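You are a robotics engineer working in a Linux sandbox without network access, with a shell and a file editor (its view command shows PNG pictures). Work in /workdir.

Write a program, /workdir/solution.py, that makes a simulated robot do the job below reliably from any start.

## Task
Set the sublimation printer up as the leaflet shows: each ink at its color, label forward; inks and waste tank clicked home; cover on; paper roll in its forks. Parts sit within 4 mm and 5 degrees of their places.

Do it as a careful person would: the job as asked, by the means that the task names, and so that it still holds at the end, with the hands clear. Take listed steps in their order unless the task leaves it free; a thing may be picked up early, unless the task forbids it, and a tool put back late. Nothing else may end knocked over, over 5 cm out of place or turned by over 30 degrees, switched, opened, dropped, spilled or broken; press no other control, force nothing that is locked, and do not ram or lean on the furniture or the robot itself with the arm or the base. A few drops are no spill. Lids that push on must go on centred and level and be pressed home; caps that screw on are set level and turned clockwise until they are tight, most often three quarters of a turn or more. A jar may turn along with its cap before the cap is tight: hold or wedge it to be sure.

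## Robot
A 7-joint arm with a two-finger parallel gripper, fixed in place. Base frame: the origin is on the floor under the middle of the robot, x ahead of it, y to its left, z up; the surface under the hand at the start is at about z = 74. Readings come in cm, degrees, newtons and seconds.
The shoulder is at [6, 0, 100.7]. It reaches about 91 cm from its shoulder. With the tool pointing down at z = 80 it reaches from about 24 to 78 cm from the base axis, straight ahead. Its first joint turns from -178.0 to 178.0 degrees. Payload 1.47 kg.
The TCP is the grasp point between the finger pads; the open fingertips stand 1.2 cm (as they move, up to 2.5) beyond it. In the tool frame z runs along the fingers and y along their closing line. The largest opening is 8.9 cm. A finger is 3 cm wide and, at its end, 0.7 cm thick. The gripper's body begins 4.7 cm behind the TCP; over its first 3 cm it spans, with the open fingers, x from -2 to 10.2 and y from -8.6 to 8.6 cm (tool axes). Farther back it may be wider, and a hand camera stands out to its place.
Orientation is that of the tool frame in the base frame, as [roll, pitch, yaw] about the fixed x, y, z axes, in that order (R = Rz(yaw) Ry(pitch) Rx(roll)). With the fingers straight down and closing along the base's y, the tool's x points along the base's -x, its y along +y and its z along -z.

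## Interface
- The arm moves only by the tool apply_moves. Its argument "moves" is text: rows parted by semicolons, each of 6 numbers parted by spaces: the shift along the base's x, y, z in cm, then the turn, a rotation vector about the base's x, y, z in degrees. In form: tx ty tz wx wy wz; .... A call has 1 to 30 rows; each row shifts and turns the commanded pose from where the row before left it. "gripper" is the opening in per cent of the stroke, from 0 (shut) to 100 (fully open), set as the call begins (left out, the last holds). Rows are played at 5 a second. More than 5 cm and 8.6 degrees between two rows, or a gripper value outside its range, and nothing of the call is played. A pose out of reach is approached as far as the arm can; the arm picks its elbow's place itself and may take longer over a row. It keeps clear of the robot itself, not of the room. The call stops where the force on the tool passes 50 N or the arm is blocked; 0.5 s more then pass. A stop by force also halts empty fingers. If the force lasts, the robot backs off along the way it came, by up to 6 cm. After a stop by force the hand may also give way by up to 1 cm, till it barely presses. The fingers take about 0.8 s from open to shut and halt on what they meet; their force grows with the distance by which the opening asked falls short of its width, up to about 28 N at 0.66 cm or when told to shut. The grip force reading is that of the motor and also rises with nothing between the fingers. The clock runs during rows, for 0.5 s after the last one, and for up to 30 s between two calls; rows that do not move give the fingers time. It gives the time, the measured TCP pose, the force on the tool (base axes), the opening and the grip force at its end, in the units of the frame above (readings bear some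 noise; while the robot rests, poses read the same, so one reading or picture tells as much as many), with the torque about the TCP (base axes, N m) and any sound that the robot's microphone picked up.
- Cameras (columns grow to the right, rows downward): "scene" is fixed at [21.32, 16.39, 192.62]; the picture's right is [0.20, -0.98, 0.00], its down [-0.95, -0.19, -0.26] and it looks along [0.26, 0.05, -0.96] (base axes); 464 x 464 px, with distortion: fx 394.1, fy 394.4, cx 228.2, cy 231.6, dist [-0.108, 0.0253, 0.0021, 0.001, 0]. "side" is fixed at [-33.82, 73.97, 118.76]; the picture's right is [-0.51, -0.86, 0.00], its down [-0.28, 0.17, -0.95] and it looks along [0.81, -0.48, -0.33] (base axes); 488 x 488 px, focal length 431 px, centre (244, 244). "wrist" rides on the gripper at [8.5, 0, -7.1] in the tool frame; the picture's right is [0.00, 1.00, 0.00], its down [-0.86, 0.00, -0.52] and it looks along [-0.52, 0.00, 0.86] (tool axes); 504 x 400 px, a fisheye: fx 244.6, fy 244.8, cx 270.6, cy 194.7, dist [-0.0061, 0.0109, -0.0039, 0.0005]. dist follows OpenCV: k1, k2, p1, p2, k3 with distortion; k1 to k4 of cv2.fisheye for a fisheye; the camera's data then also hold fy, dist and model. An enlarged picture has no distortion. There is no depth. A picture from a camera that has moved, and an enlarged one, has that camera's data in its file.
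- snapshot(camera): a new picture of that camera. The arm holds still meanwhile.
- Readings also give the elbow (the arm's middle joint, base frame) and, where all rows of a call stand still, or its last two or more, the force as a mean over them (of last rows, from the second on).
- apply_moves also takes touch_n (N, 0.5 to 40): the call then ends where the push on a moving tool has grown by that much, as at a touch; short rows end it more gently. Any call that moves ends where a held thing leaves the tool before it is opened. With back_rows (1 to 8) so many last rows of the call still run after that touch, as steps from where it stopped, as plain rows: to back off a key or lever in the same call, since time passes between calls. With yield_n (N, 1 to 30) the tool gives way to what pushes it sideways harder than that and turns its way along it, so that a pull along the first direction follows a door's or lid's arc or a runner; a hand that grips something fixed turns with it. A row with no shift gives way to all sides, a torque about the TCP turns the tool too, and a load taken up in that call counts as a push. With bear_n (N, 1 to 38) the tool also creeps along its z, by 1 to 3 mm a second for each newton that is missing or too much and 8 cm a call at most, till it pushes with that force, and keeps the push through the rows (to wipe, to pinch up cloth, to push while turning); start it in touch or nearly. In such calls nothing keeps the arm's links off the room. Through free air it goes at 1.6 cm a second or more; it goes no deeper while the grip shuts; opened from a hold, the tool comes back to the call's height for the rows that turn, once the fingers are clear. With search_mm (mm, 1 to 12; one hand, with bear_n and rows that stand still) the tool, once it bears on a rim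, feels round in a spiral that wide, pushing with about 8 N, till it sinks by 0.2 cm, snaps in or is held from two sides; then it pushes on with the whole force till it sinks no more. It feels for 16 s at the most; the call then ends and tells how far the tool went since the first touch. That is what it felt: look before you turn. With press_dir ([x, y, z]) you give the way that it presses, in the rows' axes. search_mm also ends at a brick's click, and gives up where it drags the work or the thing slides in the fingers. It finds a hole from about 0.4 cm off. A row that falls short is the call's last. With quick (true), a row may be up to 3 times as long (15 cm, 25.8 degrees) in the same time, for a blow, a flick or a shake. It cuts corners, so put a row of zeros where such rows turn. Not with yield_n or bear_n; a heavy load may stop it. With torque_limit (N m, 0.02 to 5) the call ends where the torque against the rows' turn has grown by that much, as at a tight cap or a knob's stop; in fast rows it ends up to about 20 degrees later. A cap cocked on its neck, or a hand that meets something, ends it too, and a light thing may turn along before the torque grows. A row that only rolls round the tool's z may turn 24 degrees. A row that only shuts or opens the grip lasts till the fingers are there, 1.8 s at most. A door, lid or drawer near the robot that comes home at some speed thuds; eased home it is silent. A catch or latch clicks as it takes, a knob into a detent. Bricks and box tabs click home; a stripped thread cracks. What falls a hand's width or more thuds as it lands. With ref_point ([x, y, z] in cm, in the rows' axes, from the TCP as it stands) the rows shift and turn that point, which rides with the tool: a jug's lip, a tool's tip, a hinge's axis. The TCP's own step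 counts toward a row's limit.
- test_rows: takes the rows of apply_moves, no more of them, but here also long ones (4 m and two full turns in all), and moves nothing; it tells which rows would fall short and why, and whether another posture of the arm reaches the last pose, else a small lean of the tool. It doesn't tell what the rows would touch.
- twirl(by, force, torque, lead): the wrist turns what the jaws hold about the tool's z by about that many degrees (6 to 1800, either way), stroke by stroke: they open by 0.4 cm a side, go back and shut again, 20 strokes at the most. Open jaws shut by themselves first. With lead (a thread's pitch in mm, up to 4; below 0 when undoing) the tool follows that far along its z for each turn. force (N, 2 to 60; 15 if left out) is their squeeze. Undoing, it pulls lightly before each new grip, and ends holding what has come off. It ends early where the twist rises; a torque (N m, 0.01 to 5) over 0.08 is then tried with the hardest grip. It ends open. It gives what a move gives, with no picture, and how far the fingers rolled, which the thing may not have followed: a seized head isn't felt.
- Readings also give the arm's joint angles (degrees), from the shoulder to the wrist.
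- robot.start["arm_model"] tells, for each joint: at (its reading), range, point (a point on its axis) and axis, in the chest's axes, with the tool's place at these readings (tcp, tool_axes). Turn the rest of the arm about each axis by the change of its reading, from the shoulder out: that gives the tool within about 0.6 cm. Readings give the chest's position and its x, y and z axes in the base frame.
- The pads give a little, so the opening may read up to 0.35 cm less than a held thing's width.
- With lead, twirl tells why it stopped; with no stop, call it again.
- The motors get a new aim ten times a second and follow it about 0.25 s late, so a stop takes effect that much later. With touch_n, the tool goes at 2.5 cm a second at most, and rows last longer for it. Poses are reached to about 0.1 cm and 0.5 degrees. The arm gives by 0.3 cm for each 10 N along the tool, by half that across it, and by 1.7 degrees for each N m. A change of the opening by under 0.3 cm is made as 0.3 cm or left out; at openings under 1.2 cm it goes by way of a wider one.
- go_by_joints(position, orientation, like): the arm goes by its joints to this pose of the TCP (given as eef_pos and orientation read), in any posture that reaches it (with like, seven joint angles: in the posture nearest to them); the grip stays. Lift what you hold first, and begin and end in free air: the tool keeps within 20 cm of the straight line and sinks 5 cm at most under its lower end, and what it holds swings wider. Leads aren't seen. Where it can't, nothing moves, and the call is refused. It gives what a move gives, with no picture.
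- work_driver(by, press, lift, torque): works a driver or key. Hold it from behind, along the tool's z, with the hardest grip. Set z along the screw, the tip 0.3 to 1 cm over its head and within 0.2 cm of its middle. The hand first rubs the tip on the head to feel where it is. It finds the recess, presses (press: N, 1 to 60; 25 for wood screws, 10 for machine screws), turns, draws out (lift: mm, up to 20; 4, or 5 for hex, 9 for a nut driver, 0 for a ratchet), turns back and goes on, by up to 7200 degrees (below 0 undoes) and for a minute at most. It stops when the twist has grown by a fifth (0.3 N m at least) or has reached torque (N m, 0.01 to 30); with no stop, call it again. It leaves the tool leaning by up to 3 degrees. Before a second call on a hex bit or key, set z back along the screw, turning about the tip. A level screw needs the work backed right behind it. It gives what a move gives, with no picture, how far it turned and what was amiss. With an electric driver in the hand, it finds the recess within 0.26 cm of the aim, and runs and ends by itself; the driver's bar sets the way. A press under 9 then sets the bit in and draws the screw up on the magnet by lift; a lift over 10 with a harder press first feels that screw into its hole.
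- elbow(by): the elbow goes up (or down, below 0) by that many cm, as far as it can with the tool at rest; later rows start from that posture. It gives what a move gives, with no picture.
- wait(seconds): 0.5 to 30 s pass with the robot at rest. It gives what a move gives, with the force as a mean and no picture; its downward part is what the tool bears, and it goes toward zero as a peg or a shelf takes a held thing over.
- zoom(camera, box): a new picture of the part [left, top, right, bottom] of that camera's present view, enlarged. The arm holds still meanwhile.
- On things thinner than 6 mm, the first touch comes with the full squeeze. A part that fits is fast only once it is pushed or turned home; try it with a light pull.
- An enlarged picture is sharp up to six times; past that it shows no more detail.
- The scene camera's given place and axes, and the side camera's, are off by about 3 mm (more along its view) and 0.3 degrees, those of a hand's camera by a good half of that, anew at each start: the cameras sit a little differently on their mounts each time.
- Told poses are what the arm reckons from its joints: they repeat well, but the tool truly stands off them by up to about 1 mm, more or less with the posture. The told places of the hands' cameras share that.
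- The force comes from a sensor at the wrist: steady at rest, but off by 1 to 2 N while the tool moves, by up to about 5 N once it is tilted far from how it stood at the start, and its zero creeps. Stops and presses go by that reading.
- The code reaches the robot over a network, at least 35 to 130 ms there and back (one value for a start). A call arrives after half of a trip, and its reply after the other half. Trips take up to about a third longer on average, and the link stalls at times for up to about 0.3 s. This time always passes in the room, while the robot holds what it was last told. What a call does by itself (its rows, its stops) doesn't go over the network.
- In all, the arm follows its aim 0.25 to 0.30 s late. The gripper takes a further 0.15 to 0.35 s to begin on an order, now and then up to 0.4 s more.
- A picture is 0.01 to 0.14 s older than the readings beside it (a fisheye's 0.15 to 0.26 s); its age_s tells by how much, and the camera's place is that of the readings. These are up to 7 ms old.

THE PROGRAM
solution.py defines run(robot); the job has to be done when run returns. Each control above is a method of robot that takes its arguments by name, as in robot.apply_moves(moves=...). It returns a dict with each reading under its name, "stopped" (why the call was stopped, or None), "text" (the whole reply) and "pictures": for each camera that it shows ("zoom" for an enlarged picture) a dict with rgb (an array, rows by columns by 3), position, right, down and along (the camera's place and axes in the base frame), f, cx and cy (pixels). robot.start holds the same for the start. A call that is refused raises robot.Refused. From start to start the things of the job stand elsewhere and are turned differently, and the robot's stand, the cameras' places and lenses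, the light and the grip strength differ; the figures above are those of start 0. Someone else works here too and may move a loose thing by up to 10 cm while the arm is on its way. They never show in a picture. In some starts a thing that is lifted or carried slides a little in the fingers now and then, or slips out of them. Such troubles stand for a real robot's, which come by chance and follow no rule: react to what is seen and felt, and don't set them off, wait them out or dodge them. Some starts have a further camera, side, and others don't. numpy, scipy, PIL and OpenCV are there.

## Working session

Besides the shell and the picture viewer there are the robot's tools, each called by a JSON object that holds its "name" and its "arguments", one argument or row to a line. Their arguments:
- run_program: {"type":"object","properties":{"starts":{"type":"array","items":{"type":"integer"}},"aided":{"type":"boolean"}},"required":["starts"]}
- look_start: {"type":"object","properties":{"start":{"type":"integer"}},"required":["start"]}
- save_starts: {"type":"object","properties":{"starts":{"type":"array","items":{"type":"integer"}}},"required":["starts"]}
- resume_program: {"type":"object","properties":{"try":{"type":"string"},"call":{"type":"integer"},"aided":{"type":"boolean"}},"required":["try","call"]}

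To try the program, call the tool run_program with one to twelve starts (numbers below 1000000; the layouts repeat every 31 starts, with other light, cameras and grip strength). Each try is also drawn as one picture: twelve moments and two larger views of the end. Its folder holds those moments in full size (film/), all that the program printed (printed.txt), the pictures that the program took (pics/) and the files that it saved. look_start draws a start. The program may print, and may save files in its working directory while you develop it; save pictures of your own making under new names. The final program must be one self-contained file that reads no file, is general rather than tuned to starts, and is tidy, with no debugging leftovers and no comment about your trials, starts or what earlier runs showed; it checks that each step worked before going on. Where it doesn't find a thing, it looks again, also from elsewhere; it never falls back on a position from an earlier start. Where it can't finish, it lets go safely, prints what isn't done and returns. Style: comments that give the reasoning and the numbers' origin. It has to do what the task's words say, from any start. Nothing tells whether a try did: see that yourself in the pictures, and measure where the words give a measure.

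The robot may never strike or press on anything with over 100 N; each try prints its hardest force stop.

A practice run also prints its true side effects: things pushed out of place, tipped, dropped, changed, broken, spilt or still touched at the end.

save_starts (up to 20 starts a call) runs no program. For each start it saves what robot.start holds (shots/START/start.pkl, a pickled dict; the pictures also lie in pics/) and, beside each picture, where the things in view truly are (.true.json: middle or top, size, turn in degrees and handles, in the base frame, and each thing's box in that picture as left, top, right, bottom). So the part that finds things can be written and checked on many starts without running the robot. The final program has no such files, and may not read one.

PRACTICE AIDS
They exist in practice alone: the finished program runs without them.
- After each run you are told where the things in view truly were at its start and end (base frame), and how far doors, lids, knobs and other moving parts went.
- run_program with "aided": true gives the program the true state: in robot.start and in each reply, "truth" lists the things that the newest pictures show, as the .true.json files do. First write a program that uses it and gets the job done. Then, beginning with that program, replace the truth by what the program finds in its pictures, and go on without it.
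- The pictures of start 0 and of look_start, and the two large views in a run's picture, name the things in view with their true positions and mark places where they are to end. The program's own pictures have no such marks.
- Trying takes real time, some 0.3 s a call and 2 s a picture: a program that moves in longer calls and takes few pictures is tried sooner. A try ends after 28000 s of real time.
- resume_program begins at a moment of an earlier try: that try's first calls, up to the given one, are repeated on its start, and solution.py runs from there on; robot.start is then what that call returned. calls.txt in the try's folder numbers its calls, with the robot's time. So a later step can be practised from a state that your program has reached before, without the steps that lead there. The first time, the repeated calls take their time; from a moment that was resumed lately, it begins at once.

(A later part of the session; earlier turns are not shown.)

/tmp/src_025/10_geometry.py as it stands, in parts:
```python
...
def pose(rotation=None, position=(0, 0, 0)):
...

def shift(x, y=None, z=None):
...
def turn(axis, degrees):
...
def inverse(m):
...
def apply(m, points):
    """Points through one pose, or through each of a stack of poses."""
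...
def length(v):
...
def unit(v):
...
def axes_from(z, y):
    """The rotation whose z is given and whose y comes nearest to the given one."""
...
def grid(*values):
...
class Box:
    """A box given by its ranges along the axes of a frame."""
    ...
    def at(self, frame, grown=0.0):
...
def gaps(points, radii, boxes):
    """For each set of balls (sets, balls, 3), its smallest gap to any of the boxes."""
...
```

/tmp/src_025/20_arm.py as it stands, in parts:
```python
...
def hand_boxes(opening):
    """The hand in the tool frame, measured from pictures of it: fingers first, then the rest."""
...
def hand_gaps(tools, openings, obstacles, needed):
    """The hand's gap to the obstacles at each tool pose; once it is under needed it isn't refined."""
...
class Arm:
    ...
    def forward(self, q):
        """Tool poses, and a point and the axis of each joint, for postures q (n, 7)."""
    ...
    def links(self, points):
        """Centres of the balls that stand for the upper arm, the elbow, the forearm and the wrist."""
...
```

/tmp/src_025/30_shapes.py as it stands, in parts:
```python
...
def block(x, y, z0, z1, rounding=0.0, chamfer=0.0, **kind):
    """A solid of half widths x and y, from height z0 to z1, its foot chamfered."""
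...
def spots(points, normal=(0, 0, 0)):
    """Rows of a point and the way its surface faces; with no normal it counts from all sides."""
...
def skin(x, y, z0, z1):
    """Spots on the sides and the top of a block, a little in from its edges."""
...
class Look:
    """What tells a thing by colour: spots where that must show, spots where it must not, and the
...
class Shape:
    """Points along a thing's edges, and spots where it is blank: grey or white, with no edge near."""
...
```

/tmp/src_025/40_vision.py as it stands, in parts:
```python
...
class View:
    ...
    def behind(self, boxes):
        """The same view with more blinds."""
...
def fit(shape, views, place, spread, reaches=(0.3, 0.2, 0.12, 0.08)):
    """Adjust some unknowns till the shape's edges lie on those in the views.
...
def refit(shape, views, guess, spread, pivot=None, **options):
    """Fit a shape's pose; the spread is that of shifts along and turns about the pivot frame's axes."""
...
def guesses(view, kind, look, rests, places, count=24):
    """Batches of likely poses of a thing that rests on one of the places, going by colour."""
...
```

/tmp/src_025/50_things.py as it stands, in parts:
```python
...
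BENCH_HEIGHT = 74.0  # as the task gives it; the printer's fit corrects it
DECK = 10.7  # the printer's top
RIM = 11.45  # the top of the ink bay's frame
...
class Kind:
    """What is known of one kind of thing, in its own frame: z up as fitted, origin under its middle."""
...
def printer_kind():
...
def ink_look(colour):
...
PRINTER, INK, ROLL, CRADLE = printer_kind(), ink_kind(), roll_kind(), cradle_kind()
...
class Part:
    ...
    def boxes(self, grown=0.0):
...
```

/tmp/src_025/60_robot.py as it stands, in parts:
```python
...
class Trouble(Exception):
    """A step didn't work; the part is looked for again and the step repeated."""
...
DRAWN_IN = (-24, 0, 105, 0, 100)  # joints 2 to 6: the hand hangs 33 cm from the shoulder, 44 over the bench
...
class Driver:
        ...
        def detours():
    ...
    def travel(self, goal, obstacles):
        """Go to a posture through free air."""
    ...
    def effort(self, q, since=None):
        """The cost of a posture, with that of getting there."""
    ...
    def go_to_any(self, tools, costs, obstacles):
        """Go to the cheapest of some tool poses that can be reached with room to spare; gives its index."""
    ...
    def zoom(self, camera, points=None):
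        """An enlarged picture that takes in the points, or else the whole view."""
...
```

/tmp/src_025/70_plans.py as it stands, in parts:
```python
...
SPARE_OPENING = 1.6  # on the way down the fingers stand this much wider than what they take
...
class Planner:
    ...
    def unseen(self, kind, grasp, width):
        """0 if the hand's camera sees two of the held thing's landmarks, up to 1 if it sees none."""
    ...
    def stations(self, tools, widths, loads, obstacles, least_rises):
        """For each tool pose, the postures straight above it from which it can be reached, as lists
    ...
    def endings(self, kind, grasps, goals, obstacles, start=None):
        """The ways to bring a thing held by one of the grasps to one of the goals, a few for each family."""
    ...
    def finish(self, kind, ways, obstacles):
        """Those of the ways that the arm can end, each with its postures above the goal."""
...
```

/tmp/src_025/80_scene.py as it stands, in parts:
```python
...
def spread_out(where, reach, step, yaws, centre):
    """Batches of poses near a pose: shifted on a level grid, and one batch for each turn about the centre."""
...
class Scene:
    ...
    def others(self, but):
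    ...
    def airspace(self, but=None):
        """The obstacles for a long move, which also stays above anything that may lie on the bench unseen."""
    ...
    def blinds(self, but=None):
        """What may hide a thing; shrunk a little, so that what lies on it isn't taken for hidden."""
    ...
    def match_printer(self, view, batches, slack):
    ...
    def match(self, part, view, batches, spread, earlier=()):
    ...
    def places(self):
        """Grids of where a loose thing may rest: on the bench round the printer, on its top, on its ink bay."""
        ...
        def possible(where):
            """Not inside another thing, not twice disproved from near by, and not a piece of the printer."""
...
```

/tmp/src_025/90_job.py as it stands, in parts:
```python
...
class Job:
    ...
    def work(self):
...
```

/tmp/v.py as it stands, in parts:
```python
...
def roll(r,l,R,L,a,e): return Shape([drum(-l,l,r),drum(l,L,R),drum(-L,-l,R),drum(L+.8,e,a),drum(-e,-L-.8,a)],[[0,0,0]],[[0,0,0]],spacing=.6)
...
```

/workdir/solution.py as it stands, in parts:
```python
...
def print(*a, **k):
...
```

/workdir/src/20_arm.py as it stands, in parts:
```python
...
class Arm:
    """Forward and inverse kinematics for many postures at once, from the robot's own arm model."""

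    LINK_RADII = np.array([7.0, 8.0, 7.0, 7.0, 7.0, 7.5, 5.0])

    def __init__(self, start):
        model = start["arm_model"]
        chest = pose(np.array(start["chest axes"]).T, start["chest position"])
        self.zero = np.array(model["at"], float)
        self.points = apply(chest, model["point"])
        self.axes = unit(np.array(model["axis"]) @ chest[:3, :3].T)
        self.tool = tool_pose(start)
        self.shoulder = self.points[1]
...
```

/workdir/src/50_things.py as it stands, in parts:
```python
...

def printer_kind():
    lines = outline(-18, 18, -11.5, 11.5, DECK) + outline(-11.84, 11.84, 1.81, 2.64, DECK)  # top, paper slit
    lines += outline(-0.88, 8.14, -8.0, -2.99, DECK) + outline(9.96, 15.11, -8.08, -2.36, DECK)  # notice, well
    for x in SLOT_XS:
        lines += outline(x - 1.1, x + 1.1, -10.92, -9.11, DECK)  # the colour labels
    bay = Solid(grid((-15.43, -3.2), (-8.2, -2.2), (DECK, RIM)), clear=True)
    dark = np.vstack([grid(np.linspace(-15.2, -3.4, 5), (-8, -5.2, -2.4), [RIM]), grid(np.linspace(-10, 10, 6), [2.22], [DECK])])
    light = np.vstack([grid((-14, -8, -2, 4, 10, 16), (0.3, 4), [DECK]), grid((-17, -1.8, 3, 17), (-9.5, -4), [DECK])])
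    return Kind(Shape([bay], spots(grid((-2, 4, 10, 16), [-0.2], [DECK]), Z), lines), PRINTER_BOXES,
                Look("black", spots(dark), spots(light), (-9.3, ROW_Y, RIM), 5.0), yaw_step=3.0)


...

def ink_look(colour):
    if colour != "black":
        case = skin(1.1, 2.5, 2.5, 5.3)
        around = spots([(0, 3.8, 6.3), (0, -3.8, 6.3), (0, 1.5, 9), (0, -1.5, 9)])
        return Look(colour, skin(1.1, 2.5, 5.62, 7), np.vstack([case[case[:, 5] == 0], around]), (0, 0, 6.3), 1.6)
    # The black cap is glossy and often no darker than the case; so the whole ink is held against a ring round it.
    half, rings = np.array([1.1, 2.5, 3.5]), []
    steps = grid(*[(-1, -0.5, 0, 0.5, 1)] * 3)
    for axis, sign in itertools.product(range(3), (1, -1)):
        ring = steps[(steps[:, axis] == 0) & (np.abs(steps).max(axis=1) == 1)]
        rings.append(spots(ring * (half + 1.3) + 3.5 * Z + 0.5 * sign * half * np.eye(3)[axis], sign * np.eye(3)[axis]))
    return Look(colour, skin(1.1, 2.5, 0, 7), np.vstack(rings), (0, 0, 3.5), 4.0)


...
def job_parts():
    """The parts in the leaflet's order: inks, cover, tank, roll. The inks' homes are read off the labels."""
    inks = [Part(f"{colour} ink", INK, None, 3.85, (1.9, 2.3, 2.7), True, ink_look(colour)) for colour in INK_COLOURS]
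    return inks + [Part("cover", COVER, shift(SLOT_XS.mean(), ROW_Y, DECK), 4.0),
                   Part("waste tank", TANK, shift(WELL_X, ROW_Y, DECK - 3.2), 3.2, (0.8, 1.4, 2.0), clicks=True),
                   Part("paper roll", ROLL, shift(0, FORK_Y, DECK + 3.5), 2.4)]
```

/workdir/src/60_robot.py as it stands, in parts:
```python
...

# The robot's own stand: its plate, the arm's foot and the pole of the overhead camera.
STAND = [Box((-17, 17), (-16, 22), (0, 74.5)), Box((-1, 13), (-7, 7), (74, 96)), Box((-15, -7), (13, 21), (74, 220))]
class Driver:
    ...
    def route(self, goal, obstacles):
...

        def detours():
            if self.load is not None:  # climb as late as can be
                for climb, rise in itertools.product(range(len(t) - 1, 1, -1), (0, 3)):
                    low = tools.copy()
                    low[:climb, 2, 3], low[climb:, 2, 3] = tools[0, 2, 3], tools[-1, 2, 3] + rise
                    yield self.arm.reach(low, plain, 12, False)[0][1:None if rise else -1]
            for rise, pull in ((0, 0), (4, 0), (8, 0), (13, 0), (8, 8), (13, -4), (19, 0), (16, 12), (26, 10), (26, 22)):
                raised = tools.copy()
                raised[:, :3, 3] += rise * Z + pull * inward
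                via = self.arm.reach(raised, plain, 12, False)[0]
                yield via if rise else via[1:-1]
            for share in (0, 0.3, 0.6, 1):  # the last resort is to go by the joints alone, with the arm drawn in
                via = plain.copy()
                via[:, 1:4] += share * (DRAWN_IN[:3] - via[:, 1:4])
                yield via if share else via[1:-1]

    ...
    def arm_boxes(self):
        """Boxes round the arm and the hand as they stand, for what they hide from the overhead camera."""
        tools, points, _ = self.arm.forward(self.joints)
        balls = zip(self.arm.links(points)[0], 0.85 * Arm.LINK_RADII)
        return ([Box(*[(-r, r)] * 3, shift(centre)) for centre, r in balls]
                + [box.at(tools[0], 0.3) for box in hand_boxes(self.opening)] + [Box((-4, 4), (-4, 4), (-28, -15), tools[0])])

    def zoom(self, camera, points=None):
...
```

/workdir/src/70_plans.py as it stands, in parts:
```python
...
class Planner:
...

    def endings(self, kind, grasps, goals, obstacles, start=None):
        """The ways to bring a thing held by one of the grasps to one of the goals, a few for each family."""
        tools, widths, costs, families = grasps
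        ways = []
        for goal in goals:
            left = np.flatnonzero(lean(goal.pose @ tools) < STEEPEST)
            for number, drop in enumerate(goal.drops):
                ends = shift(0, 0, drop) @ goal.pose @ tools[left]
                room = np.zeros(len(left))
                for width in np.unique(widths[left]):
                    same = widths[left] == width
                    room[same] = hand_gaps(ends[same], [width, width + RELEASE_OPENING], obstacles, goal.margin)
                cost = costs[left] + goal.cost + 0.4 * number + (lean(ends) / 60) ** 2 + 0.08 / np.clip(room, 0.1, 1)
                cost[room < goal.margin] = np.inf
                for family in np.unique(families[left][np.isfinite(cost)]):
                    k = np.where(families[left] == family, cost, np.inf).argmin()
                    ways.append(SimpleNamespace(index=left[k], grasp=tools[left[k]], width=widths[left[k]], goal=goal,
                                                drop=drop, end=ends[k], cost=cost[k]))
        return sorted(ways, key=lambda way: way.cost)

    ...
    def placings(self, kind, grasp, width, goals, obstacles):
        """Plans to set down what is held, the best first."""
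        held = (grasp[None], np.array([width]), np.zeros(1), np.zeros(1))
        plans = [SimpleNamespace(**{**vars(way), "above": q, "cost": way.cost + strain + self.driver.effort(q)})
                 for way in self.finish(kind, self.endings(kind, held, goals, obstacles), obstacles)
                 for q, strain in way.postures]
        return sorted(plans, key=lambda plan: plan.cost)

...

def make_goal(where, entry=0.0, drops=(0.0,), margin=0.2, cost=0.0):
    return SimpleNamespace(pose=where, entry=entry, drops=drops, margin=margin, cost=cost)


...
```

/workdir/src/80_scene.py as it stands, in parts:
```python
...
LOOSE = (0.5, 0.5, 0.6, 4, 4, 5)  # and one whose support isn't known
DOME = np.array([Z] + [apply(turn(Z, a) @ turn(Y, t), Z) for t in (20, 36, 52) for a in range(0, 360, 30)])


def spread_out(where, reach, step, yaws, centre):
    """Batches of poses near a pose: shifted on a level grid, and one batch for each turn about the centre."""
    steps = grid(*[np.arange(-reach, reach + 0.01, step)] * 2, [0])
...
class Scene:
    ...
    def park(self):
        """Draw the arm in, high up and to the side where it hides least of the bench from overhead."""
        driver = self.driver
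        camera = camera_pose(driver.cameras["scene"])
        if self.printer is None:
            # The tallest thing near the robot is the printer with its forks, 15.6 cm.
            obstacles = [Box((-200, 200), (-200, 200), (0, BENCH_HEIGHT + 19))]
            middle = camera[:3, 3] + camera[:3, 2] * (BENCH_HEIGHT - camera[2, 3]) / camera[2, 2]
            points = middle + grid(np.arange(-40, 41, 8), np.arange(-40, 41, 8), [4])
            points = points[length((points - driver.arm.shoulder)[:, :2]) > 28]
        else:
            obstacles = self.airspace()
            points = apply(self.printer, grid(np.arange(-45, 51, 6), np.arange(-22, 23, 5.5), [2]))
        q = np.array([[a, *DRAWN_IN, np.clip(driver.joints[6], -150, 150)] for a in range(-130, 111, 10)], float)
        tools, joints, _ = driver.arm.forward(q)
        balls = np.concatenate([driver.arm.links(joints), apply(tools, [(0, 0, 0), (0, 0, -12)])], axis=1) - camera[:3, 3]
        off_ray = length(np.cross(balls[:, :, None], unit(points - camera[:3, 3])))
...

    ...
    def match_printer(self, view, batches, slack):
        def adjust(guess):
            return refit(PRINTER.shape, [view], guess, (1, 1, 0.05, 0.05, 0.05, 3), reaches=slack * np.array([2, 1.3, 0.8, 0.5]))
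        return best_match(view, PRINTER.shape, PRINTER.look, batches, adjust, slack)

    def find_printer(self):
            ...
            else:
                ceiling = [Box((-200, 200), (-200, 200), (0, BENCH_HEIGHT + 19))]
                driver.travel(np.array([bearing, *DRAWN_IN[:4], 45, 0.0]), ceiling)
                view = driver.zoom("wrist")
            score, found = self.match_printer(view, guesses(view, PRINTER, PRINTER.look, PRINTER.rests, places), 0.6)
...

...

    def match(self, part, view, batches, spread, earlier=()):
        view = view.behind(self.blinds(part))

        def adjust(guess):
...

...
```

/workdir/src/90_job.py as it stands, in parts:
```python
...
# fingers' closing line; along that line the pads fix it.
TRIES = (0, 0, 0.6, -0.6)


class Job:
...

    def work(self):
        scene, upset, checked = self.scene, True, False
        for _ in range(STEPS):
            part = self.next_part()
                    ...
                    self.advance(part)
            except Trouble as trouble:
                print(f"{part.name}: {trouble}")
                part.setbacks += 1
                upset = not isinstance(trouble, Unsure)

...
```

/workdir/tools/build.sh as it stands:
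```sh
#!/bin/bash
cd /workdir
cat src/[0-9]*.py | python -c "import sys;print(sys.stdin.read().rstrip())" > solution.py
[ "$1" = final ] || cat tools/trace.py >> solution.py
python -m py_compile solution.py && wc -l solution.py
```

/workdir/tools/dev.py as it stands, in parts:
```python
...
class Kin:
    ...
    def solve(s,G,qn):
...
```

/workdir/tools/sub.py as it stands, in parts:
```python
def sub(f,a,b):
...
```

View /workdir/runs/026_start5/film.png

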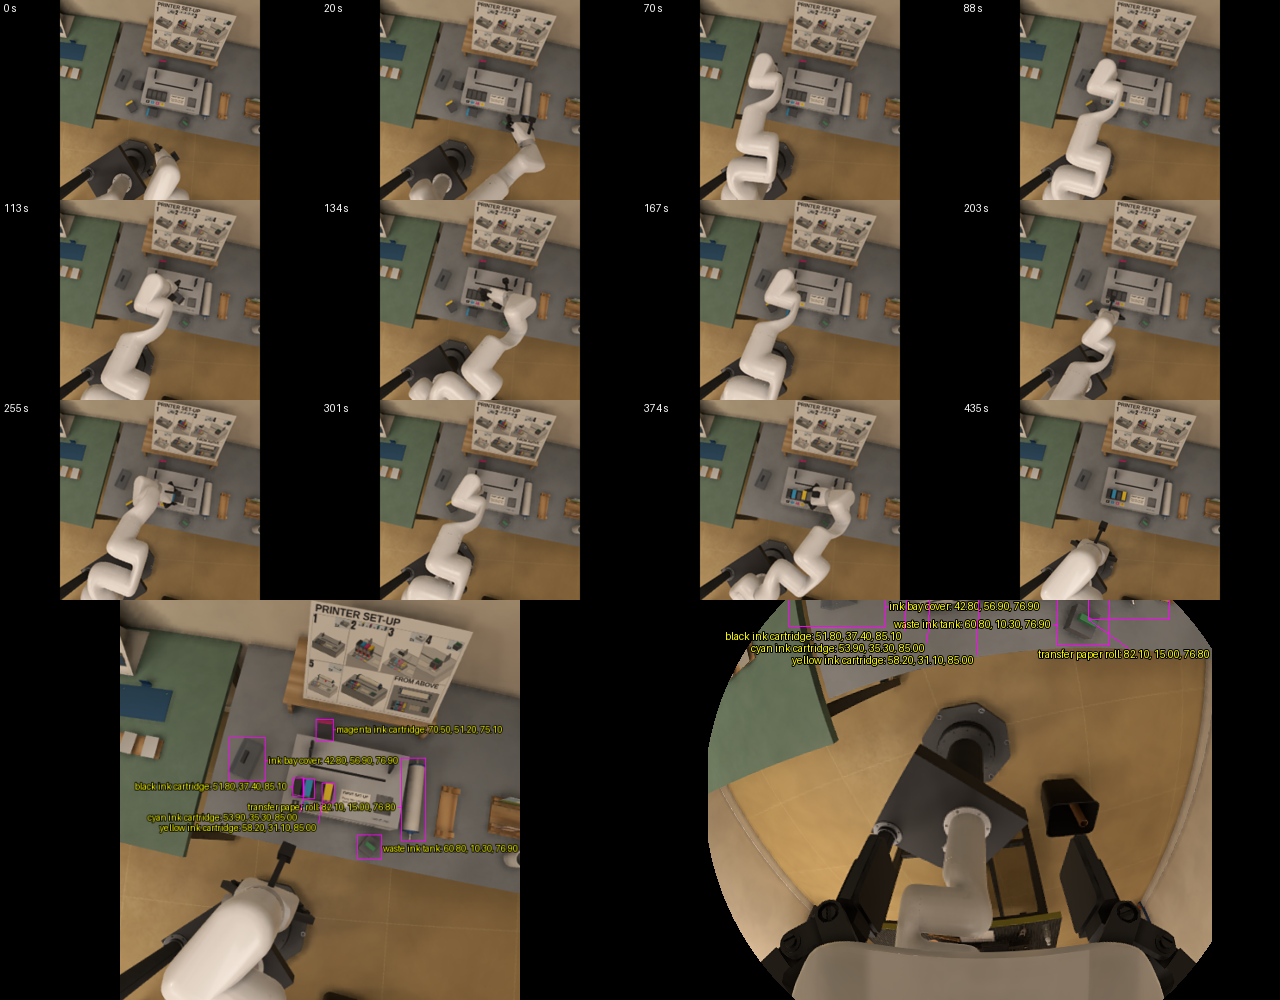

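```bash
cd /workdir; for r in runs/02[0-6]_*; do [ -f $r/printed.txt ] && { echo -n "$(basename $r): "; grep -v "set up" $r/printed.txt | sed -E 's/stopped in row [0-9]+: //; s/; the commanded.*//' | cut -c1-60 | uniq -c | sed -E 's/^ +1 //; s/^ +//' | tr '\n' '|'; echo; }; done; df -h /workdir | tail -1; du -sh runs
```

```text
020_start11: cyan ink: it isn't in the fingers|
020_start12: 
020_start14: 
020_start16: 
020_start17: yellow ink: the held thing left the tool|cover: it doesn't go in|cover: the held thing left the tool|cover: the hand met something|cover: the held thing left the tool|
020_start18: 
020_start19: yellow ink: it doesn't go in|
020_start20: waste tank: the held thing left the tool|
020_start21: 
020_start22: 
020_start25: cyan ink: the hand met something on its way down|
020_start8: cover: it doesn't go in|
021_start19: [53.01, -1.36, 90.95] [179.7, 44.9, -90.1] [0.1, -0.6, 0.4] |time: 556.2|eef_pos: [52.97, -0.99, 88.52]|orientation: [-178.7, 45.0, -89.0]|wrist_force: [0.6, -0.7, -0.4]|mean force: [-0.15, -0.86, 4.66]|ft_torque: [0.11, -0.07, 0.0]|width: 5.02|grasp_force: 28.0|joint angles: [-22.4, 16.6, 3.0, 116.4, 44.2, 71.2, 46.1]|elbow: [18.51, -4.87, 127.3]|joints allow a turn about the tool's z of: [130.0, -220.0]|the tool went since the first touch: [-0.07, 0.37, -2.42]|chest position: [0.0, 0.01, 100.68]|chest axes: [[1.0, 0.0, 0.0], [0.0, 1.0, 0.0], [0.0, 0.0, 1.|it sank and bears again, or is held from two sides|{'stopped': 'it sank and bears again, or is held from two si|[52.97, -0.98, 88.53] [0.1, -0.1, -1.0]|
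022_start8: [48.09, 34.1, 88.88] [179.9, -15.2, -45.2] [1.7, -0.6, -1.6]|time: 571.3|eef_pos: [48.23, 33.96, 88.09]|orientation: [179.9, -15.3, -43.7]|wrist_force: [-2.9, -0.1, 7.7]|mean force: [1.19, 0.27, 6.63]|ft_torque: [-0.18, 0.15, -0.87]|width: 6.79|grasp_force: 27.6|joint angles: [49.7, 18.8, -6.1, 108.7, -16.7, 53.3, 97.7]|elbow: [15.72, 10.6, 126.8]|joints allow a turn about the tool's z of: [80.0, -280.0]|the tool went since the first touch: [0.09, -0.18, -0.13]|chest position: [-0.04, -0.02, 100.71]|chest axes: [[1.0, 0.0, 0.0003], [0.0, 1.0, 0.0002], [-0.000|{'stopped': None, 'time': 571.3, 'eef_pos': [48.23, 33.96, 8|[48.23, 33.96, 88.08] [-2.7, -0.6, 9.5]|
023_start12: cyan ink: the hand met something on its way down|cyan ink: its label can't be read from here|
023_start14: 2 black ink: the held thing left the tool|2 black ink: it isn't where it was|
023_start16: black ink: the held thing left the tool|black ink: the hand met something on its way down|
023_start23: cyan ink: it has been moved|
023_start24: 
023_start25: black ink: it isn't in the fingers|
024_start37: 
024_start38: waste tank: it isn't in the fingers|
024_start58: black ink: the held thing left the tool|cyan ink: the held thing left the tool|waste tank: it isn't in the fingers|
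024_start59: cyan ink: the hand met something on its way down|
024_start60: black ink: it isn't where it was|waste tank: it isn't in the fingers|
024_start61: 2 yellow ink: the arm finds no way there|
026_start35: 
026_start40: 
026_start5: 10 magenta ink: its label can't be read from here|Not done: magenta ink, cover, waste tank, paper roll|
026_start57: magenta ink: the held thing left the tool|
/dev/vda        252G  4.0G   78G   5% /
2.4G	runs
```

```bash
cd /workdir; cat tools/sub.py; awk 'length>120 {print FILENAME":"FNR": "length": "$0}' src/*.py; python -m pyflakes --version; python -m pycodestyle --version; python --version
```

```text
def sub(f,a,b):
    f=f if f.startswith('tools') else __import__('glob').glob(f'/workdir/src/{f}*.py')[0]
    s=open(f).read(); assert s.count(a)==1,(f,a,s.count(a)); open(f,'w').write(s.replace(a,b))
src/20_arm.py:48: 122:                 least[some] = np.minimum(least[some], gaps(apply(tools[some], centres[:count]), radii[:count], obstacles))
src/40_vision.py:191: 122:             step = -np.linalg.solve(jac.T @ (weight[:, None] * jac) + np.diag(prior), jac.T @ (weight * miss) + prior * v)
src/50_things.py:53: 129:     dark = np.vstack([grid(np.linspace(-15.2, -3.4, 5), (-8, -5.2, -2.4), [RIM]), grid(np.linspace(-10, 10, 6), [2.22], [DECK])])
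src/50_things.py:62: 121:     flanks = np.vstack([spots(grid([1.1 * s], np.linspace(-1.8, 1.8, 6), np.linspace(1, 5, 6)), s * X) for s in (1, -1)])
src/50_things.py:86: 122:     around = np.vstack([grid((-hx / 2, hx / 2), (-2.2, 2.2), [top - 0.5]), grid((-hx - 1.5, hx + 1.5), [0], [top - 0.5])])
src/50_things.py:90: 129:     return Kind(Shape(solids, blank), boxes, Look(colour, skin(hx, hy, deck, top), spots(around), (0, 0, (deck + top) / 2), 1.5),
src/50_things.py:103: 145:     return Kind(Shape(solids, spots(paper[paper[:, 1] == 0], Z), spacing=0.7), boxes, Look("white", spots(paper), spots(around), (0, 0, 0), 4.5),
src/50_things.py:112: 123:     boxes = [Box((-9, 9), (-3, 3), (0, 0.9)), Box((5.5, 9), (-3.2, 3.2), (0, 2.3)), Box((-9, -5.5), (-3.2, 3.2), (0, 2.3))]
src/50_things.py:113: 129:     return Kind(Shape([block(9, 3, 0, 0.8)], np.zeros((0, 6))), boxes, Look("wood", spots(board), spots(around), (0, 0, 0), 4.5),
src/60_robot.py:64: 123:         if stopped and not ("search_mm" in arguments or "touch_n" in arguments and "force on the tool changed" in stopped):
src/60_robot.py:132: 121:             for rise, pull in ((0, 0), (4, 0), (8, 0), (13, 0), (8, 8), (13, -4), (19, 0), (16, 12), (26, 10), (26, 22)):
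src/60_robot.py:191: 126:                 + [box.at(tools[0], 0.3) for box in hand_boxes(self.opening)] + [Box((-4, 4), (-4, 4), (-28, -15), tools[0])])
src/70_plans.py:102: 126:             room = np.minimum(hand_gaps(options, [widths[k]], obstacles, 2.3), gaps(apply(options, loads[k]), 0.0, obstacles))
src/70_plans.py:187: 128:         keep = np.concatenate([np.flatnonzero(families == family)[:max(3, 60 // len(goals))] for family in np.unique(families)])
src/70_plans.py:189: 121:         ways = self.finish(kind, self.endings(kind, (tools, widths, costs, families), goals, obstacles)[:150], obstacles)
src/70_plans.py:192: 128:         hovers = dict(zip(used, self.stations(starts[used], widths[used] + SPARE_OPENING, loads, obstacles, [7.0] * len(used))))
src/70_plans.py:197: 133:                 cost = way.cost + 2 * unseen[way.index] + first + last + self.driver.effort(hover) + self.driver.effort(above, hover)
src/70_plans.py:198: 136:                 plans.append(SimpleNamespace(**{**vars(way), "start": starts[way.index], "hover": hover, "above": above, "cost": cost}))
src/80_scene.py:80: 127:         return [box.at(self.printer, -0.1) for box in fixed] + [box for thing in self.others(but) for box in thing.boxes(-0.2)]
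src/80_scene.py:97: 122:         balls = np.concatenate([driver.arm.links(joints), apply(tools, [(0, 0, 0), (0, 0, -12)])], axis=1) - camera[:3, 3]
src/80_scene.py:112: 122:                     tools.append(pose(axes_from(-way, X), eye) @ turn(Z, spin) @ turn(X, -8) @ inverse(self.driver.mount))
src/80_scene.py:121: 129:             return refit(PRINTER.shape, [view], guess, (1, 1, 0.05, 0.05, 0.05, 3), reaches=slack * np.array([2, 1.3, 0.8, 0.5]))
src/80_scene.py:152: 126:             score, found = self.match_printer(view, spread_out(self.printer, 1.5, 0.3, (-1, 0, 1), self.printer[:3, 3]), 0.25)
src/80_scene.py:162: 121:         v, _ = fit(PRINTER.shape, views, place, [0.17] * 6 + [0.5, 0.5, 0.3, 0.05, 0.05, 1], (0.5, 0.3, 0.2, 0.12, 0.08))
src/80_scene.py:215: 122:         return [apply(self.printer, level) for level in (places[~under], places[under] + DECK * Z, places[bay] + RIM * Z)]
src/80_scene.py:232: 123:         solids += [box for thing in self.others(part) if {kind, thing.kind} != {ROLL, CRADLE} for box in thing.boxes(-0.2)]
src/80_scene.py:244: 128:                 batches = [poses for poses in guesses(view, kind, part.look, rests, places) if possible(poses[len(poses) // 2])]
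src/80_scene.py:268: 121:         view = driver.zoom("scene", apply(self.printer, grid((-20, 20), (-13, 13), [DECK]))).behind(self.blinds(PRINTER))
src/80_scene.py:275: 123:         views = [driver.zoom("scene", apply(self.printer, ring + middle)) for middle in grid((-32, 0, 32), (-11, 11), [0])]
src/90_job.py:156: 128:         end = ends[good][driver.go_to_any(shift(0, 0, proud + 3.5) @ ends[good], np.abs(turns[good, 1]) / 15, scene.airspace())]
Python 3.13.15
python3.13: No module named pyflakes
python3.13: No module named pycodestyle
```

```bash
cd /workdir; cat > /tmp/unused.py <<'E'
import ast,sys,re,collections
src=open('/workdir/solution.py').read().split('# ---- development')[0]
t=ast.parse(src)
names=collections.Counter(re.findall(r'[A-Za-z_]\w*',src))
for n in ast.walk(t):
    if isinstance(n,(ast.FunctionDef,ast.ClassDef)) and names[n.name]<2: print('unused def',n.name)
    if isinstance(n,ast.Name) and isinstance(n.ctx,ast.Store) and names[n.id]<2: print('unused name',n.id,n.lineno)
    if isinstance(n,ast.Attribute) and isinstance(n.ctx,ast.Store) and names[n.attr]<2: print('unused attr',n.attr,n.lineno)
    if isinstance(n,ast.FunctionDef):
        used={m.id for m in ast.walk(n) if isinstance(m,ast.Name) and isinstance(m.ctx,ast.Load)}
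        for a in n.args.args:
            if a.arg not in used and a.arg!='self': print('unused arg',n.name,a.arg)
        for m in ast.walk(n):
            if isinstance(m,ast.Name) and isinstance(m.ctx,ast.Store) and m.id not in used and m.id!='_': print('unused local',n.name,m.id)
        if not ast.get_docstring(n) and n.end_lineno-n.lineno>6: print('no doc',n.name,n.end_lineno-n.lineno)
E
python /tmp/unused.py; grep -n "airspace=None\|airspace or" src/*.py; grep -n "self.look(" src/*.py
```

```text
no doc printer_kind 9
no doc ink_look 11
unused def run
no doc __init__ 11
no doc __init__ 7
no doc __init__ 13
no doc __init__ 10
no doc __init__ 13
no doc __init__ 7
unused arg endings kind
unused arg endings start
no doc best_change 10
no doc work 20
no doc detours 14
src/80_scene.py:103:    def look(self, points, distance, prices=0.0, but=None, airspace=None):
src/80_scene.py:114:        self.driver.go_to_any(np.array(tools), costs, airspace or self.airspace())
src/80_scene.py:151:            view = self.look(points, 26, prices).behind(self.blinds(PRINTER))
src/80_scene.py:304:                view = self.look(points, 34)
src/80_scene.py:339:        view = self.look(points, 21 + np.ptp(part.kind.surface, axis=0).max() / 2.2, prices, part)
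```

```bash
cd /workdir; cat > src/00_header.py <<'E'
"""Set up the sublimation printer in the leaflet's order: inks, cover, waste tank, paper roll.

Seeing: there is no depth, so each thing is found by its colour and then measured by fitting the
edges of its known shape to enlarged pictures, first from overhead and then with the hand's camera.

Planning: the inks lie on their sides and must end upright, label forward. One slanted grasp does
that where the arm can reach it; otherwise the part is first laid on the printer's top, turned so
that a second grasp can. Every grasp and path is checked against boxes round the things in the room.

Working: each step begins with a close look at the part and does the one thing that it needs next,
so the same look also checks the step before. Parts are lowered by touch, and inks and tank are
pressed till they click. After any trouble the bench is looked over anew and the step is repeated.
"""

E
cat > /tmp/tidy.py <<'E'
exec(open('/workdir/tools/sub.py').read())
sub('20','''                least[some] = np.minimum(least[some], gaps(apply(tools[some], centres[:count]), radii[:count], obstacles))
''','''                found = gaps(apply(tools[some], centres[:count]), radii[:count], obstacles)
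                least[some] = np.minimum(least[some], found)
''')
sub('20','''    LINK_RADII = np.array([7.0, 8.0, 7.0, 7.0, 7.0, 7.5, 5.0])
''','''    LINK_RADII = np.array([7.0, 8.0, 7.0, 7.0, 7.0, 7.5, 5.0])  # from pictures of the arm, rounded up
''')
sub('40','''            step = -np.linalg.solve(jac.T @ (weight[:, None] * jac) + np.diag(prior), jac.T @ (weight * miss) + prior * v)
''','''            gram = jac.T @ (weight[:, None] * jac) + np.diag(prior)
            step = -np.linalg.solve(gram, jac.T @ (weight * miss) + prior * v)
''')
sub('50','''def printer_kind():
''','''def printer_kind():
    """Known by the lines on its top; the dark ink bay and paper slit on the light top tell it from afar."""
''')
sub('50','''    dark = np.vstack([grid(np.linspace(-15.2, -3.4, 5), (-8, -5.2, -2.4), [RIM]), grid(np.linspace(-10, 10, 6), [2.22], [DECK])])
''','''    dark = np.vstack([grid(np.linspace(-15.2, -3.4, 5), (-8, -5.2, -2.4), [RIM]),
                      grid(np.linspace(-10, 10, 6), [2.22], [DECK])])
''')
sub('50','''    flanks = np.vstack([spots(grid([1.1 * s], np.linspace(-1.8, 1.8, 6), np.linspace(1, 5, 6)), s * X) for s in (1, -1)])
''','''    flanks = np.vstack([spots(grid([1.1 * s], np.linspace(-1.8, 1.8, 6), np.linspace(1, 5, 6)), s * X)
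                        for s in (1, -1)])
''')
sub('50','''def ink_look(colour):
''','''def ink_look(colour):
    """An ink is told by its cap, against its case and the air round it."""
''')
sub('50','''    around = np.vstack([grid((-hx / 2, hx / 2), (-2.2, 2.2), [top - 0.5]), grid((-hx - 1.5, hx + 1.5), [0], [top - 0.5])])
''','''    around = np.vstack([grid((-hx / 2, hx / 2), (-2.2, 2.2), [top - 0.5]),
                        grid((-hx - 1.5, hx + 1.5), [0], [top - 0.5])])
    look = Look(colour, skin(hx, hy, deck, top), spots(around), (0, 0, (deck + top) / 2), 1.5)
''')
sub('50','''    return Kind(Shape(solids, blank), boxes, Look(colour, skin(hx, hy, deck, top), spots(around), (0, 0, (deck + top) / 2), 1.5),
                [np.eye(4), turn(X, 90), turn(Y, 90), turn(X, 180)], grips=grips,
                landmarks''','''    return Kind(Shape(solids, blank), boxes, look, [np.eye(4), turn(X, 90), turn(Y, 90), turn(X, 180)], grips=grips,
                landmarks''')
sub('50','''    return Kind(Shape(solids, spots(paper[paper[:, 1] == 0], Z), spacing=0.7), boxes, Look("white", spots(paper), spots(around), (0, 0, 0), 4.5),
                yaw_step=4.0, grips=grips,
''','''    return Kind(Shape(solids, spots(paper[paper[:, 1] == 0], Z), spacing=0.7), boxes,
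                Look("white", spots(paper), spots(around), (0, 0, 0), 4.5), yaw_step=4.0, grips=grips,
''')
sub('50','''    boxes = [Box((-9, 9), (-3, 3), (0, 0.9)), Box((5.5, 9), (-3.2, 3.2), (0, 2.3)), Box((-9, -5.5), (-3.2, 3.2), (0, 2.3))]
    return Kind(Shape([block(9, 3, 0, 0.8)], np.zeros((0, 6))), boxes, Look("wood", spots(board), spots(around), (0, 0, 0), 4.5),
                yaw_step=5.0)
''','''    boxes = [Box((-9, 9), (-3, 3), (0, 0.9))] + [Box(xs, (-3.2, 3.2), (0, 2.3)) for xs in ((5.5, 9), (-9, -5.5))]
    return Kind(Shape([block(9, 3, 0, 0.8)], np.zeros((0, 6))), boxes,
                Look("wood", spots(board), spots(around), (0, 0, 0), 4.5), yaw_step=5.0)
''')
sub('50','''    """The parts in the leaflet's order: inks, cover, tank, roll. The inks' homes are read off the labels."""
''','''    """The parts in the leaflet's order: inks, cover, tank, roll. The inks' homes are read off the labels.

    Inks and tank are let go once their slots guide them, where the fingers still have room to open.
    """
''')
sub('60','''        if stopped and not ("search_mm" in arguments or "touch_n" in arguments and "force on the tool changed" in stopped):
            raise Trouble(stopped)
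''','''        touched = "touch_n" in arguments and "force on the tool changed" in str(stopped)
        if stopped and not touched and "search_mm" not in arguments:
            raise Trouble(stopped)
''')
sub('60','''            for rise, pull in ((0, 0), (4, 0), (8, 0), (13, 0), (8, 8), (13, -4), (19, 0), (16, 12), (26, 10), (26, 22)):
''','''            for rise, pull in DETOURS:
''')
sub('60','''        def detours():
''','''        def detours():
            """The postures on the way, for ever higher paths."""
''')
sub('60','''# The robot's own stand''','''# Ways round an obstacle, the shortest first: by how much the hand rises, and comes towards the shoulder.
DETOURS = ((0, 0), (4, 0), (8, 0), (13, 0), (8, 8), (13, -4), (19, 0), (16, 12), (26, 10), (26, 22))

# The robot's own stand''')
sub('60','''        return ([Box(*[(-r, r)] * 3, shift(centre)) for centre, r in balls]
                + [box.at(tools[0], 0.3) for box in hand_boxes(self.opening)] + [Box((-4, 4), (-4, 4), (-28, -15), tools[0])])
''','''        hand = [box.at(tools[0], 0.3) for box in hand_boxes(self.opening)]
        flange = Box((-4, 4), (-4, 4), (-28, -15), tools[0])
        return [Box(*[(-r, r)] * 3, shift(centre)) for centre, r in balls] + hand + [flange]
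''')
sub('70','''            room = np.minimum(hand_gaps(options, [widths[k]], obstacles, 2.3), gaps(apply(options, loads[k]), 0.0, obstacles))
''','''            room = np.minimum(hand_gaps(options, [widths[k]], obstacles, 2.3),
                              gaps(apply(options, loads[k]), 0.0, obstacles))
''')
sub('70','''        keep = np.concatenate([np.flatnonzero(families == family)[:max(3, 60 // len(goals))] for family in np.unique(families)])
        tools, widths, costs, families, starts = (column[keep] for column in beginnings)
        ways = self.finish(kind, self.endings(kind, (tools, widths, costs, families), goals, obstacles)[:150], obstacles)
''','''        few = max(3, 60 // len(goals))
        keep = np.concatenate([np.flatnonzero(families == family)[:few] for family in np.unique(families)])
        tools, widths, costs, families, starts = (column[keep] for column in beginnings)
        ways = self.finish(kind, self.endings((tools, widths, costs, families), goals, obstacles)[:150], obstacles)
''')
sub('70','''        hovers = dict(zip(used, self.stations(starts[used], widths[used] + SPARE_OPENING, loads, obstacles, [7.0] * len(used))))
''','''        hovers = self.stations(starts[used], widths[used] + SPARE_OPENING, loads, obstacles, [7.0] * len(used))
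        hovers = dict(zip(used, hovers))
''')
sub('70','''                cost = way.cost + 2 * unseen[way.index] + first + last + self.driver.effort(hover) + self.driver.effort(above, hover)
                plans.append(SimpleNamespace(**{**vars(way), "start": starts[way.index], "hover": hover, "above": above, "cost": cost}))
''','''                effort = first + last + self.driver.effort(hover) + self.driver.effort(above, hover)
                plans.append(amended(way, start=starts[way.index], hover=hover, above=above,
                                     cost=way.cost + 2 * unseen[way.index] + effort))
''')
sub('70','''        plans = [SimpleNamespace(**{**vars(way), "above": q, "cost": way.cost + strain + self.driver.effort(q)})
                 for way in self.finish(kind, self.endings(kind, held, goals, obstacles), obstacles)
''','''        plans = [amended(way, above=q, cost=way.cost + strain + self.driver.effort(q))
                 for way in self.finish(kind, self.endings(held, goals, obstacles), obstacles)
''')
sub('70','def endings(self, kind, grasps, goals, obstacles, start=None):','def endings(self, grasps, goals, obstacles):')
sub('70','''def make_goal(''','''def amended(record, **fields):
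    return SimpleNamespace(**{**vars(record), **fields})


def make_goal(''')
sub('80','''        return [box.at(self.printer, -0.1) for box in fixed] + [box for thing in self.others(but) for box in thing.boxes(-0.2)]
''','''        loose = [box for thing in self.others(but) for box in thing.boxes(-0.2)]
        return [box.at(self.printer, -0.1) for box in fixed] + loose
''')
sub('80','''            # The tallest thing near the robot is the printer with its forks, 15.6 cm.
            obstacles = [Box((-200, 200), (-200, 200), (0, BENCH_HEIGHT + 19))]
''','''            obstacles = [UNKNOWN_BENCH]
''')
sub('80','''                ceiling = [Box((-200, 200), (-200, 200), (0, BENCH_HEIGHT + 19))]
                driver.travel(np.array([bearing, *DRAWN_IN[:4], 45, 0.0]), ceiling)
''','''                driver.travel(np.array([bearing, *DRAWN_IN[:4], 45, 0.0]), [UNKNOWN_BENCH])
''')
sub('80','''for a in range(0, 360, 30)])

''','''for a in range(0, 360, 30)])
# Till the printer is found the hand stays above the tallest thing near by, which is its forks at 15.6 cm.
UNKNOWN_BENCH = Box((-200, 200), (-200, 200), (0, BENCH_HEIGHT + 19))

''')
sub('80','''DOME = np.array(''','''# The directions from which the hand's camera may look at a thing.
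DOME = np.array(''')
sub('80','''        balls = np.concatenate([driver.arm.links(joints), apply(tools, [(0, 0, 0), (0, 0, -12)])], axis=1) - camera[:3, 3]
        off_ray = length(np.cross(balls[:, :, None], unit(points - camera[:3, 3])))
''','''        balls = np.concatenate([driver.arm.links(joints), apply(tools, [(0, 0, 0), (0, 0, -12)])], axis=1)
        off_ray = length(np.cross(balls[:, :, None] - camera[:3, 3], unit(points - camera[:3, 3])))
''')
sub('80','prices=0.0, but=None, airspace=None):','prices=0.0, but=None):')
sub('80','costs, airspace or self.airspace())','costs, self.airspace())')
sub('80','''                    tools.append(pose(axes_from(-way, X), eye) @ turn(Z, spin) @ turn(X, -8) @ inverse(self.driver.mount))
''','''                    camera = pose(axes_from(-way, X), eye) @ turn(Z, spin) @ turn(X, -8)
                    tools.append(camera @ inverse(self.driver.mount))
''')
sub('80','''        def adjust(guess):
            return refit(PRINTER.shape, [view], guess, (1, 1, 0.05, 0.05, 0.05, 3), reaches=slack * np.array([2, 1.3, 0.8, 0.5]))
''','''        """The best (score, pose) of the printer, which stands level, from guesses that are slack cm off."""
        def adjust(guess):
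            return refit(PRINTER.shape, [view], guess, (1, 1, 0.05, 0.05, 0.05, 3),
                         reaches=slack * np.array([2, 1.3, 0.8, 0.5]))
''')
sub('80','''            score, found = self.match_printer(view, spread_out(self.printer, 1.5, 0.3, (-1, 0, 1), self.printer[:3, 3]), 0.25)
''','''            batches = spread_out(self.printer, 1.5, 0.3, (-1, 0, 1), self.printer[:3, 3])
            score, found = self.match_printer(view, batches, 0.25)
''')
sub('80','''        v, _ = fit(PRINTER.shape, views, place, [0.17] * 6 + [0.5, 0.5, 0.3, 0.05, 0.05, 1], (0.5, 0.3, 0.2, 0.12, 0.08))
''','''        spread = [0.17] * 6 + [0.5, 0.5, 0.3, 0.05, 0.05, 1]
        v, _ = fit(PRINTER.shape, views, place, spread, (0.5, 0.3, 0.2, 0.12, 0.08))
''')
sub('80','''        return [apply(self.printer, level) for level in (places[~under], places[under] + DECK * Z, places[bay] + RIM * Z)]
''','''        levels = places[~under], places[under] + DECK * Z, places[bay] + RIM * Z
        return [apply(self.printer, level) for level in levels]
''')
sub('80','''        solids += [box for thing in self.others(part) if {kind, thing.kind} != {ROLL, CRADLE} for box in thing.boxes(-0.2)]
''','''        solids += [box for thing in self.others(part) if {kind, thing.kind} != {ROLL, CRADLE}
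                   for box in thing.boxes(-0.2)]
''')
sub('80','''                batches = [poses for poses in guesses(view, kind, part.look, rests, places) if possible(poses[len(poses) // 2])]
''','''                batches = [poses for poses in guesses(view, kind, part.look, rests, places)
                           if possible(poses[len(poses) // 2])]
''')
sub('80','''        view = driver.zoom("scene", apply(self.printer, grid((-20, 20), (-13, 13), [DECK]))).behind(self.blinds(PRINTER))
        score, found = self.match_printer(view, spread_out(self.printer, 1.5, 0.3, [0], self.printer[:3, 3]), 0.3)
''','''        view = driver.zoom("scene", apply(self.printer, grid((-20, 20), (-13, 13), [DECK])))
        batches = spread_out(self.printer, 1.5, 0.3, [0], self.printer[:3, 3])
        score, found = self.match_printer(view.behind(self.blinds(PRINTER)), batches, 0.3)
''')
sub('80','''        views = [driver.zoom("scene", apply(self.printer, ring + middle)) for middle in grid((-32, 0, 32), (-11, 11), [0])]
''','''        middles = grid((-32, 0, 32), (-11, 11), [0])
        views = [driver.zoom("scene", apply(self.printer, ring + middle)) for middle in middles]
''')
sub('80','''    def match(self, part, view, batches, spread, earlier=()):
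''','''    def match(self, part, view, batches, spread, earlier=()):
        """The best (score, pose) of a part among the guesses; earlier views help to fix its depth."""
''')
sub('90','''        end = ends[good][driver.go_to_any(shift(0, 0, proud + 3.5) @ ends[good], np.abs(turns[good, 1]) / 15, scene.airspace())]
''','''        ends, tilts = ends[good], np.abs(turns[good, 1])
        end = ends[driver.go_to_any(shift(0, 0, proud + 3.5) @ ends, tilts / 15, scene.airspace())]
''')
sub('90','''    def work(self):
''','''    def work(self):
        """Advance one part after another; at first, and after trouble, look over the whole bench."""
''')
sub('90','''            except Trouble as trouble:
                print(f"{part.name}: {trouble}")
''','''            except FAILURES as trouble:
                print(f"{part.name}: {trouble}")
''')
sub('90','''            except Trouble as trouble:
                print(f"Leaving''','''            except FAILURES as trouble:
                print(f"Leaving''')
sub('90','''TRIES = (0, 0, 0.6, -0.6)
''','''TRIES = (0, 0, 0.6, -0.6)
FAILURES = (Trouble, ValueError, IndexError)  # a fit that breaks down on an odd picture is a failed step too
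''')
E
python /tmp/tidy.py && tools/build.sh && awk 'length>120 {print FILENAME":"FNR": "length": "$0}' src/*.py; python /tmp/unused.py; grep -n "endings(" tools/*.py src/*.py; cat tools/plan_test.py | head -40
```

```text
1975 solution.py
unused def run
no doc __init__ 11
no doc __init__ 7
no doc __init__ 13
no doc __init__ 10
no doc __init__ 13
no doc __init__ 7
no doc best_change 10
src/70_plans.py:115:    def endings(self, grasps, goals, obstacles):
src/70_plans.py:148:                 for way in self.finish(kind, self.endings(held, goals, obstacles), obstacles)
src/70_plans.py:191:        ways = self.finish(kind, self.endings((tools, widths, costs, families), goals, obstacles)[:150], obstacles)
exec(open('/workdir/tools/lib.py').read())
for s in map(int,sys.argv[1:]):
    th=truth(s); P=printer_of(s)
    if P is None: continue
    d=Driver(FakeRobot(s)); pl=Planner(d)
    parts=job_parts(); cr=Part('cradle',CRADLE)
    for i in range(4): parts[i].home=shift(SLOT_XS[i],ROW_Y,7.6)
    for p in parts+[cr]: p.pose=true_pose(p.name,th[NAMES[p.name]]) if NAMES[p.name] in th else None
    out=[]
    for p in parts:
        obs=[b.at(P) for b in PRINTER_BOXES+KEEP_OUT]+[b for o in parts+[cr] if o is not p for b in o.boxes()]
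        t=time.time(); txt=p.name[:3]
        for k in range(3):
            plans=pl.transfer(p,P,obs)
            if not plans: txt+=' NONE'; break
            a=plans[0]; txt+=f" [{a.cost-a.goal.cost:.1f} w{a.width:.1f} {lean(a.start):.0f}/{lean(a.end):.0f}{' d%.1f'%a.drop if a.goal.drops[0]!=a.drop else ''}{' U' if pl.unseen(p.kind,a.grasp,a.width) else ''}]"
            p.pose=a.goal.pose
            if a.goal.entry: break
        out.append(txt+f" {time.time()-t:.0f}s")
        p.pose=P@p.home
    print(s,' '.join(out),flush=True)
```

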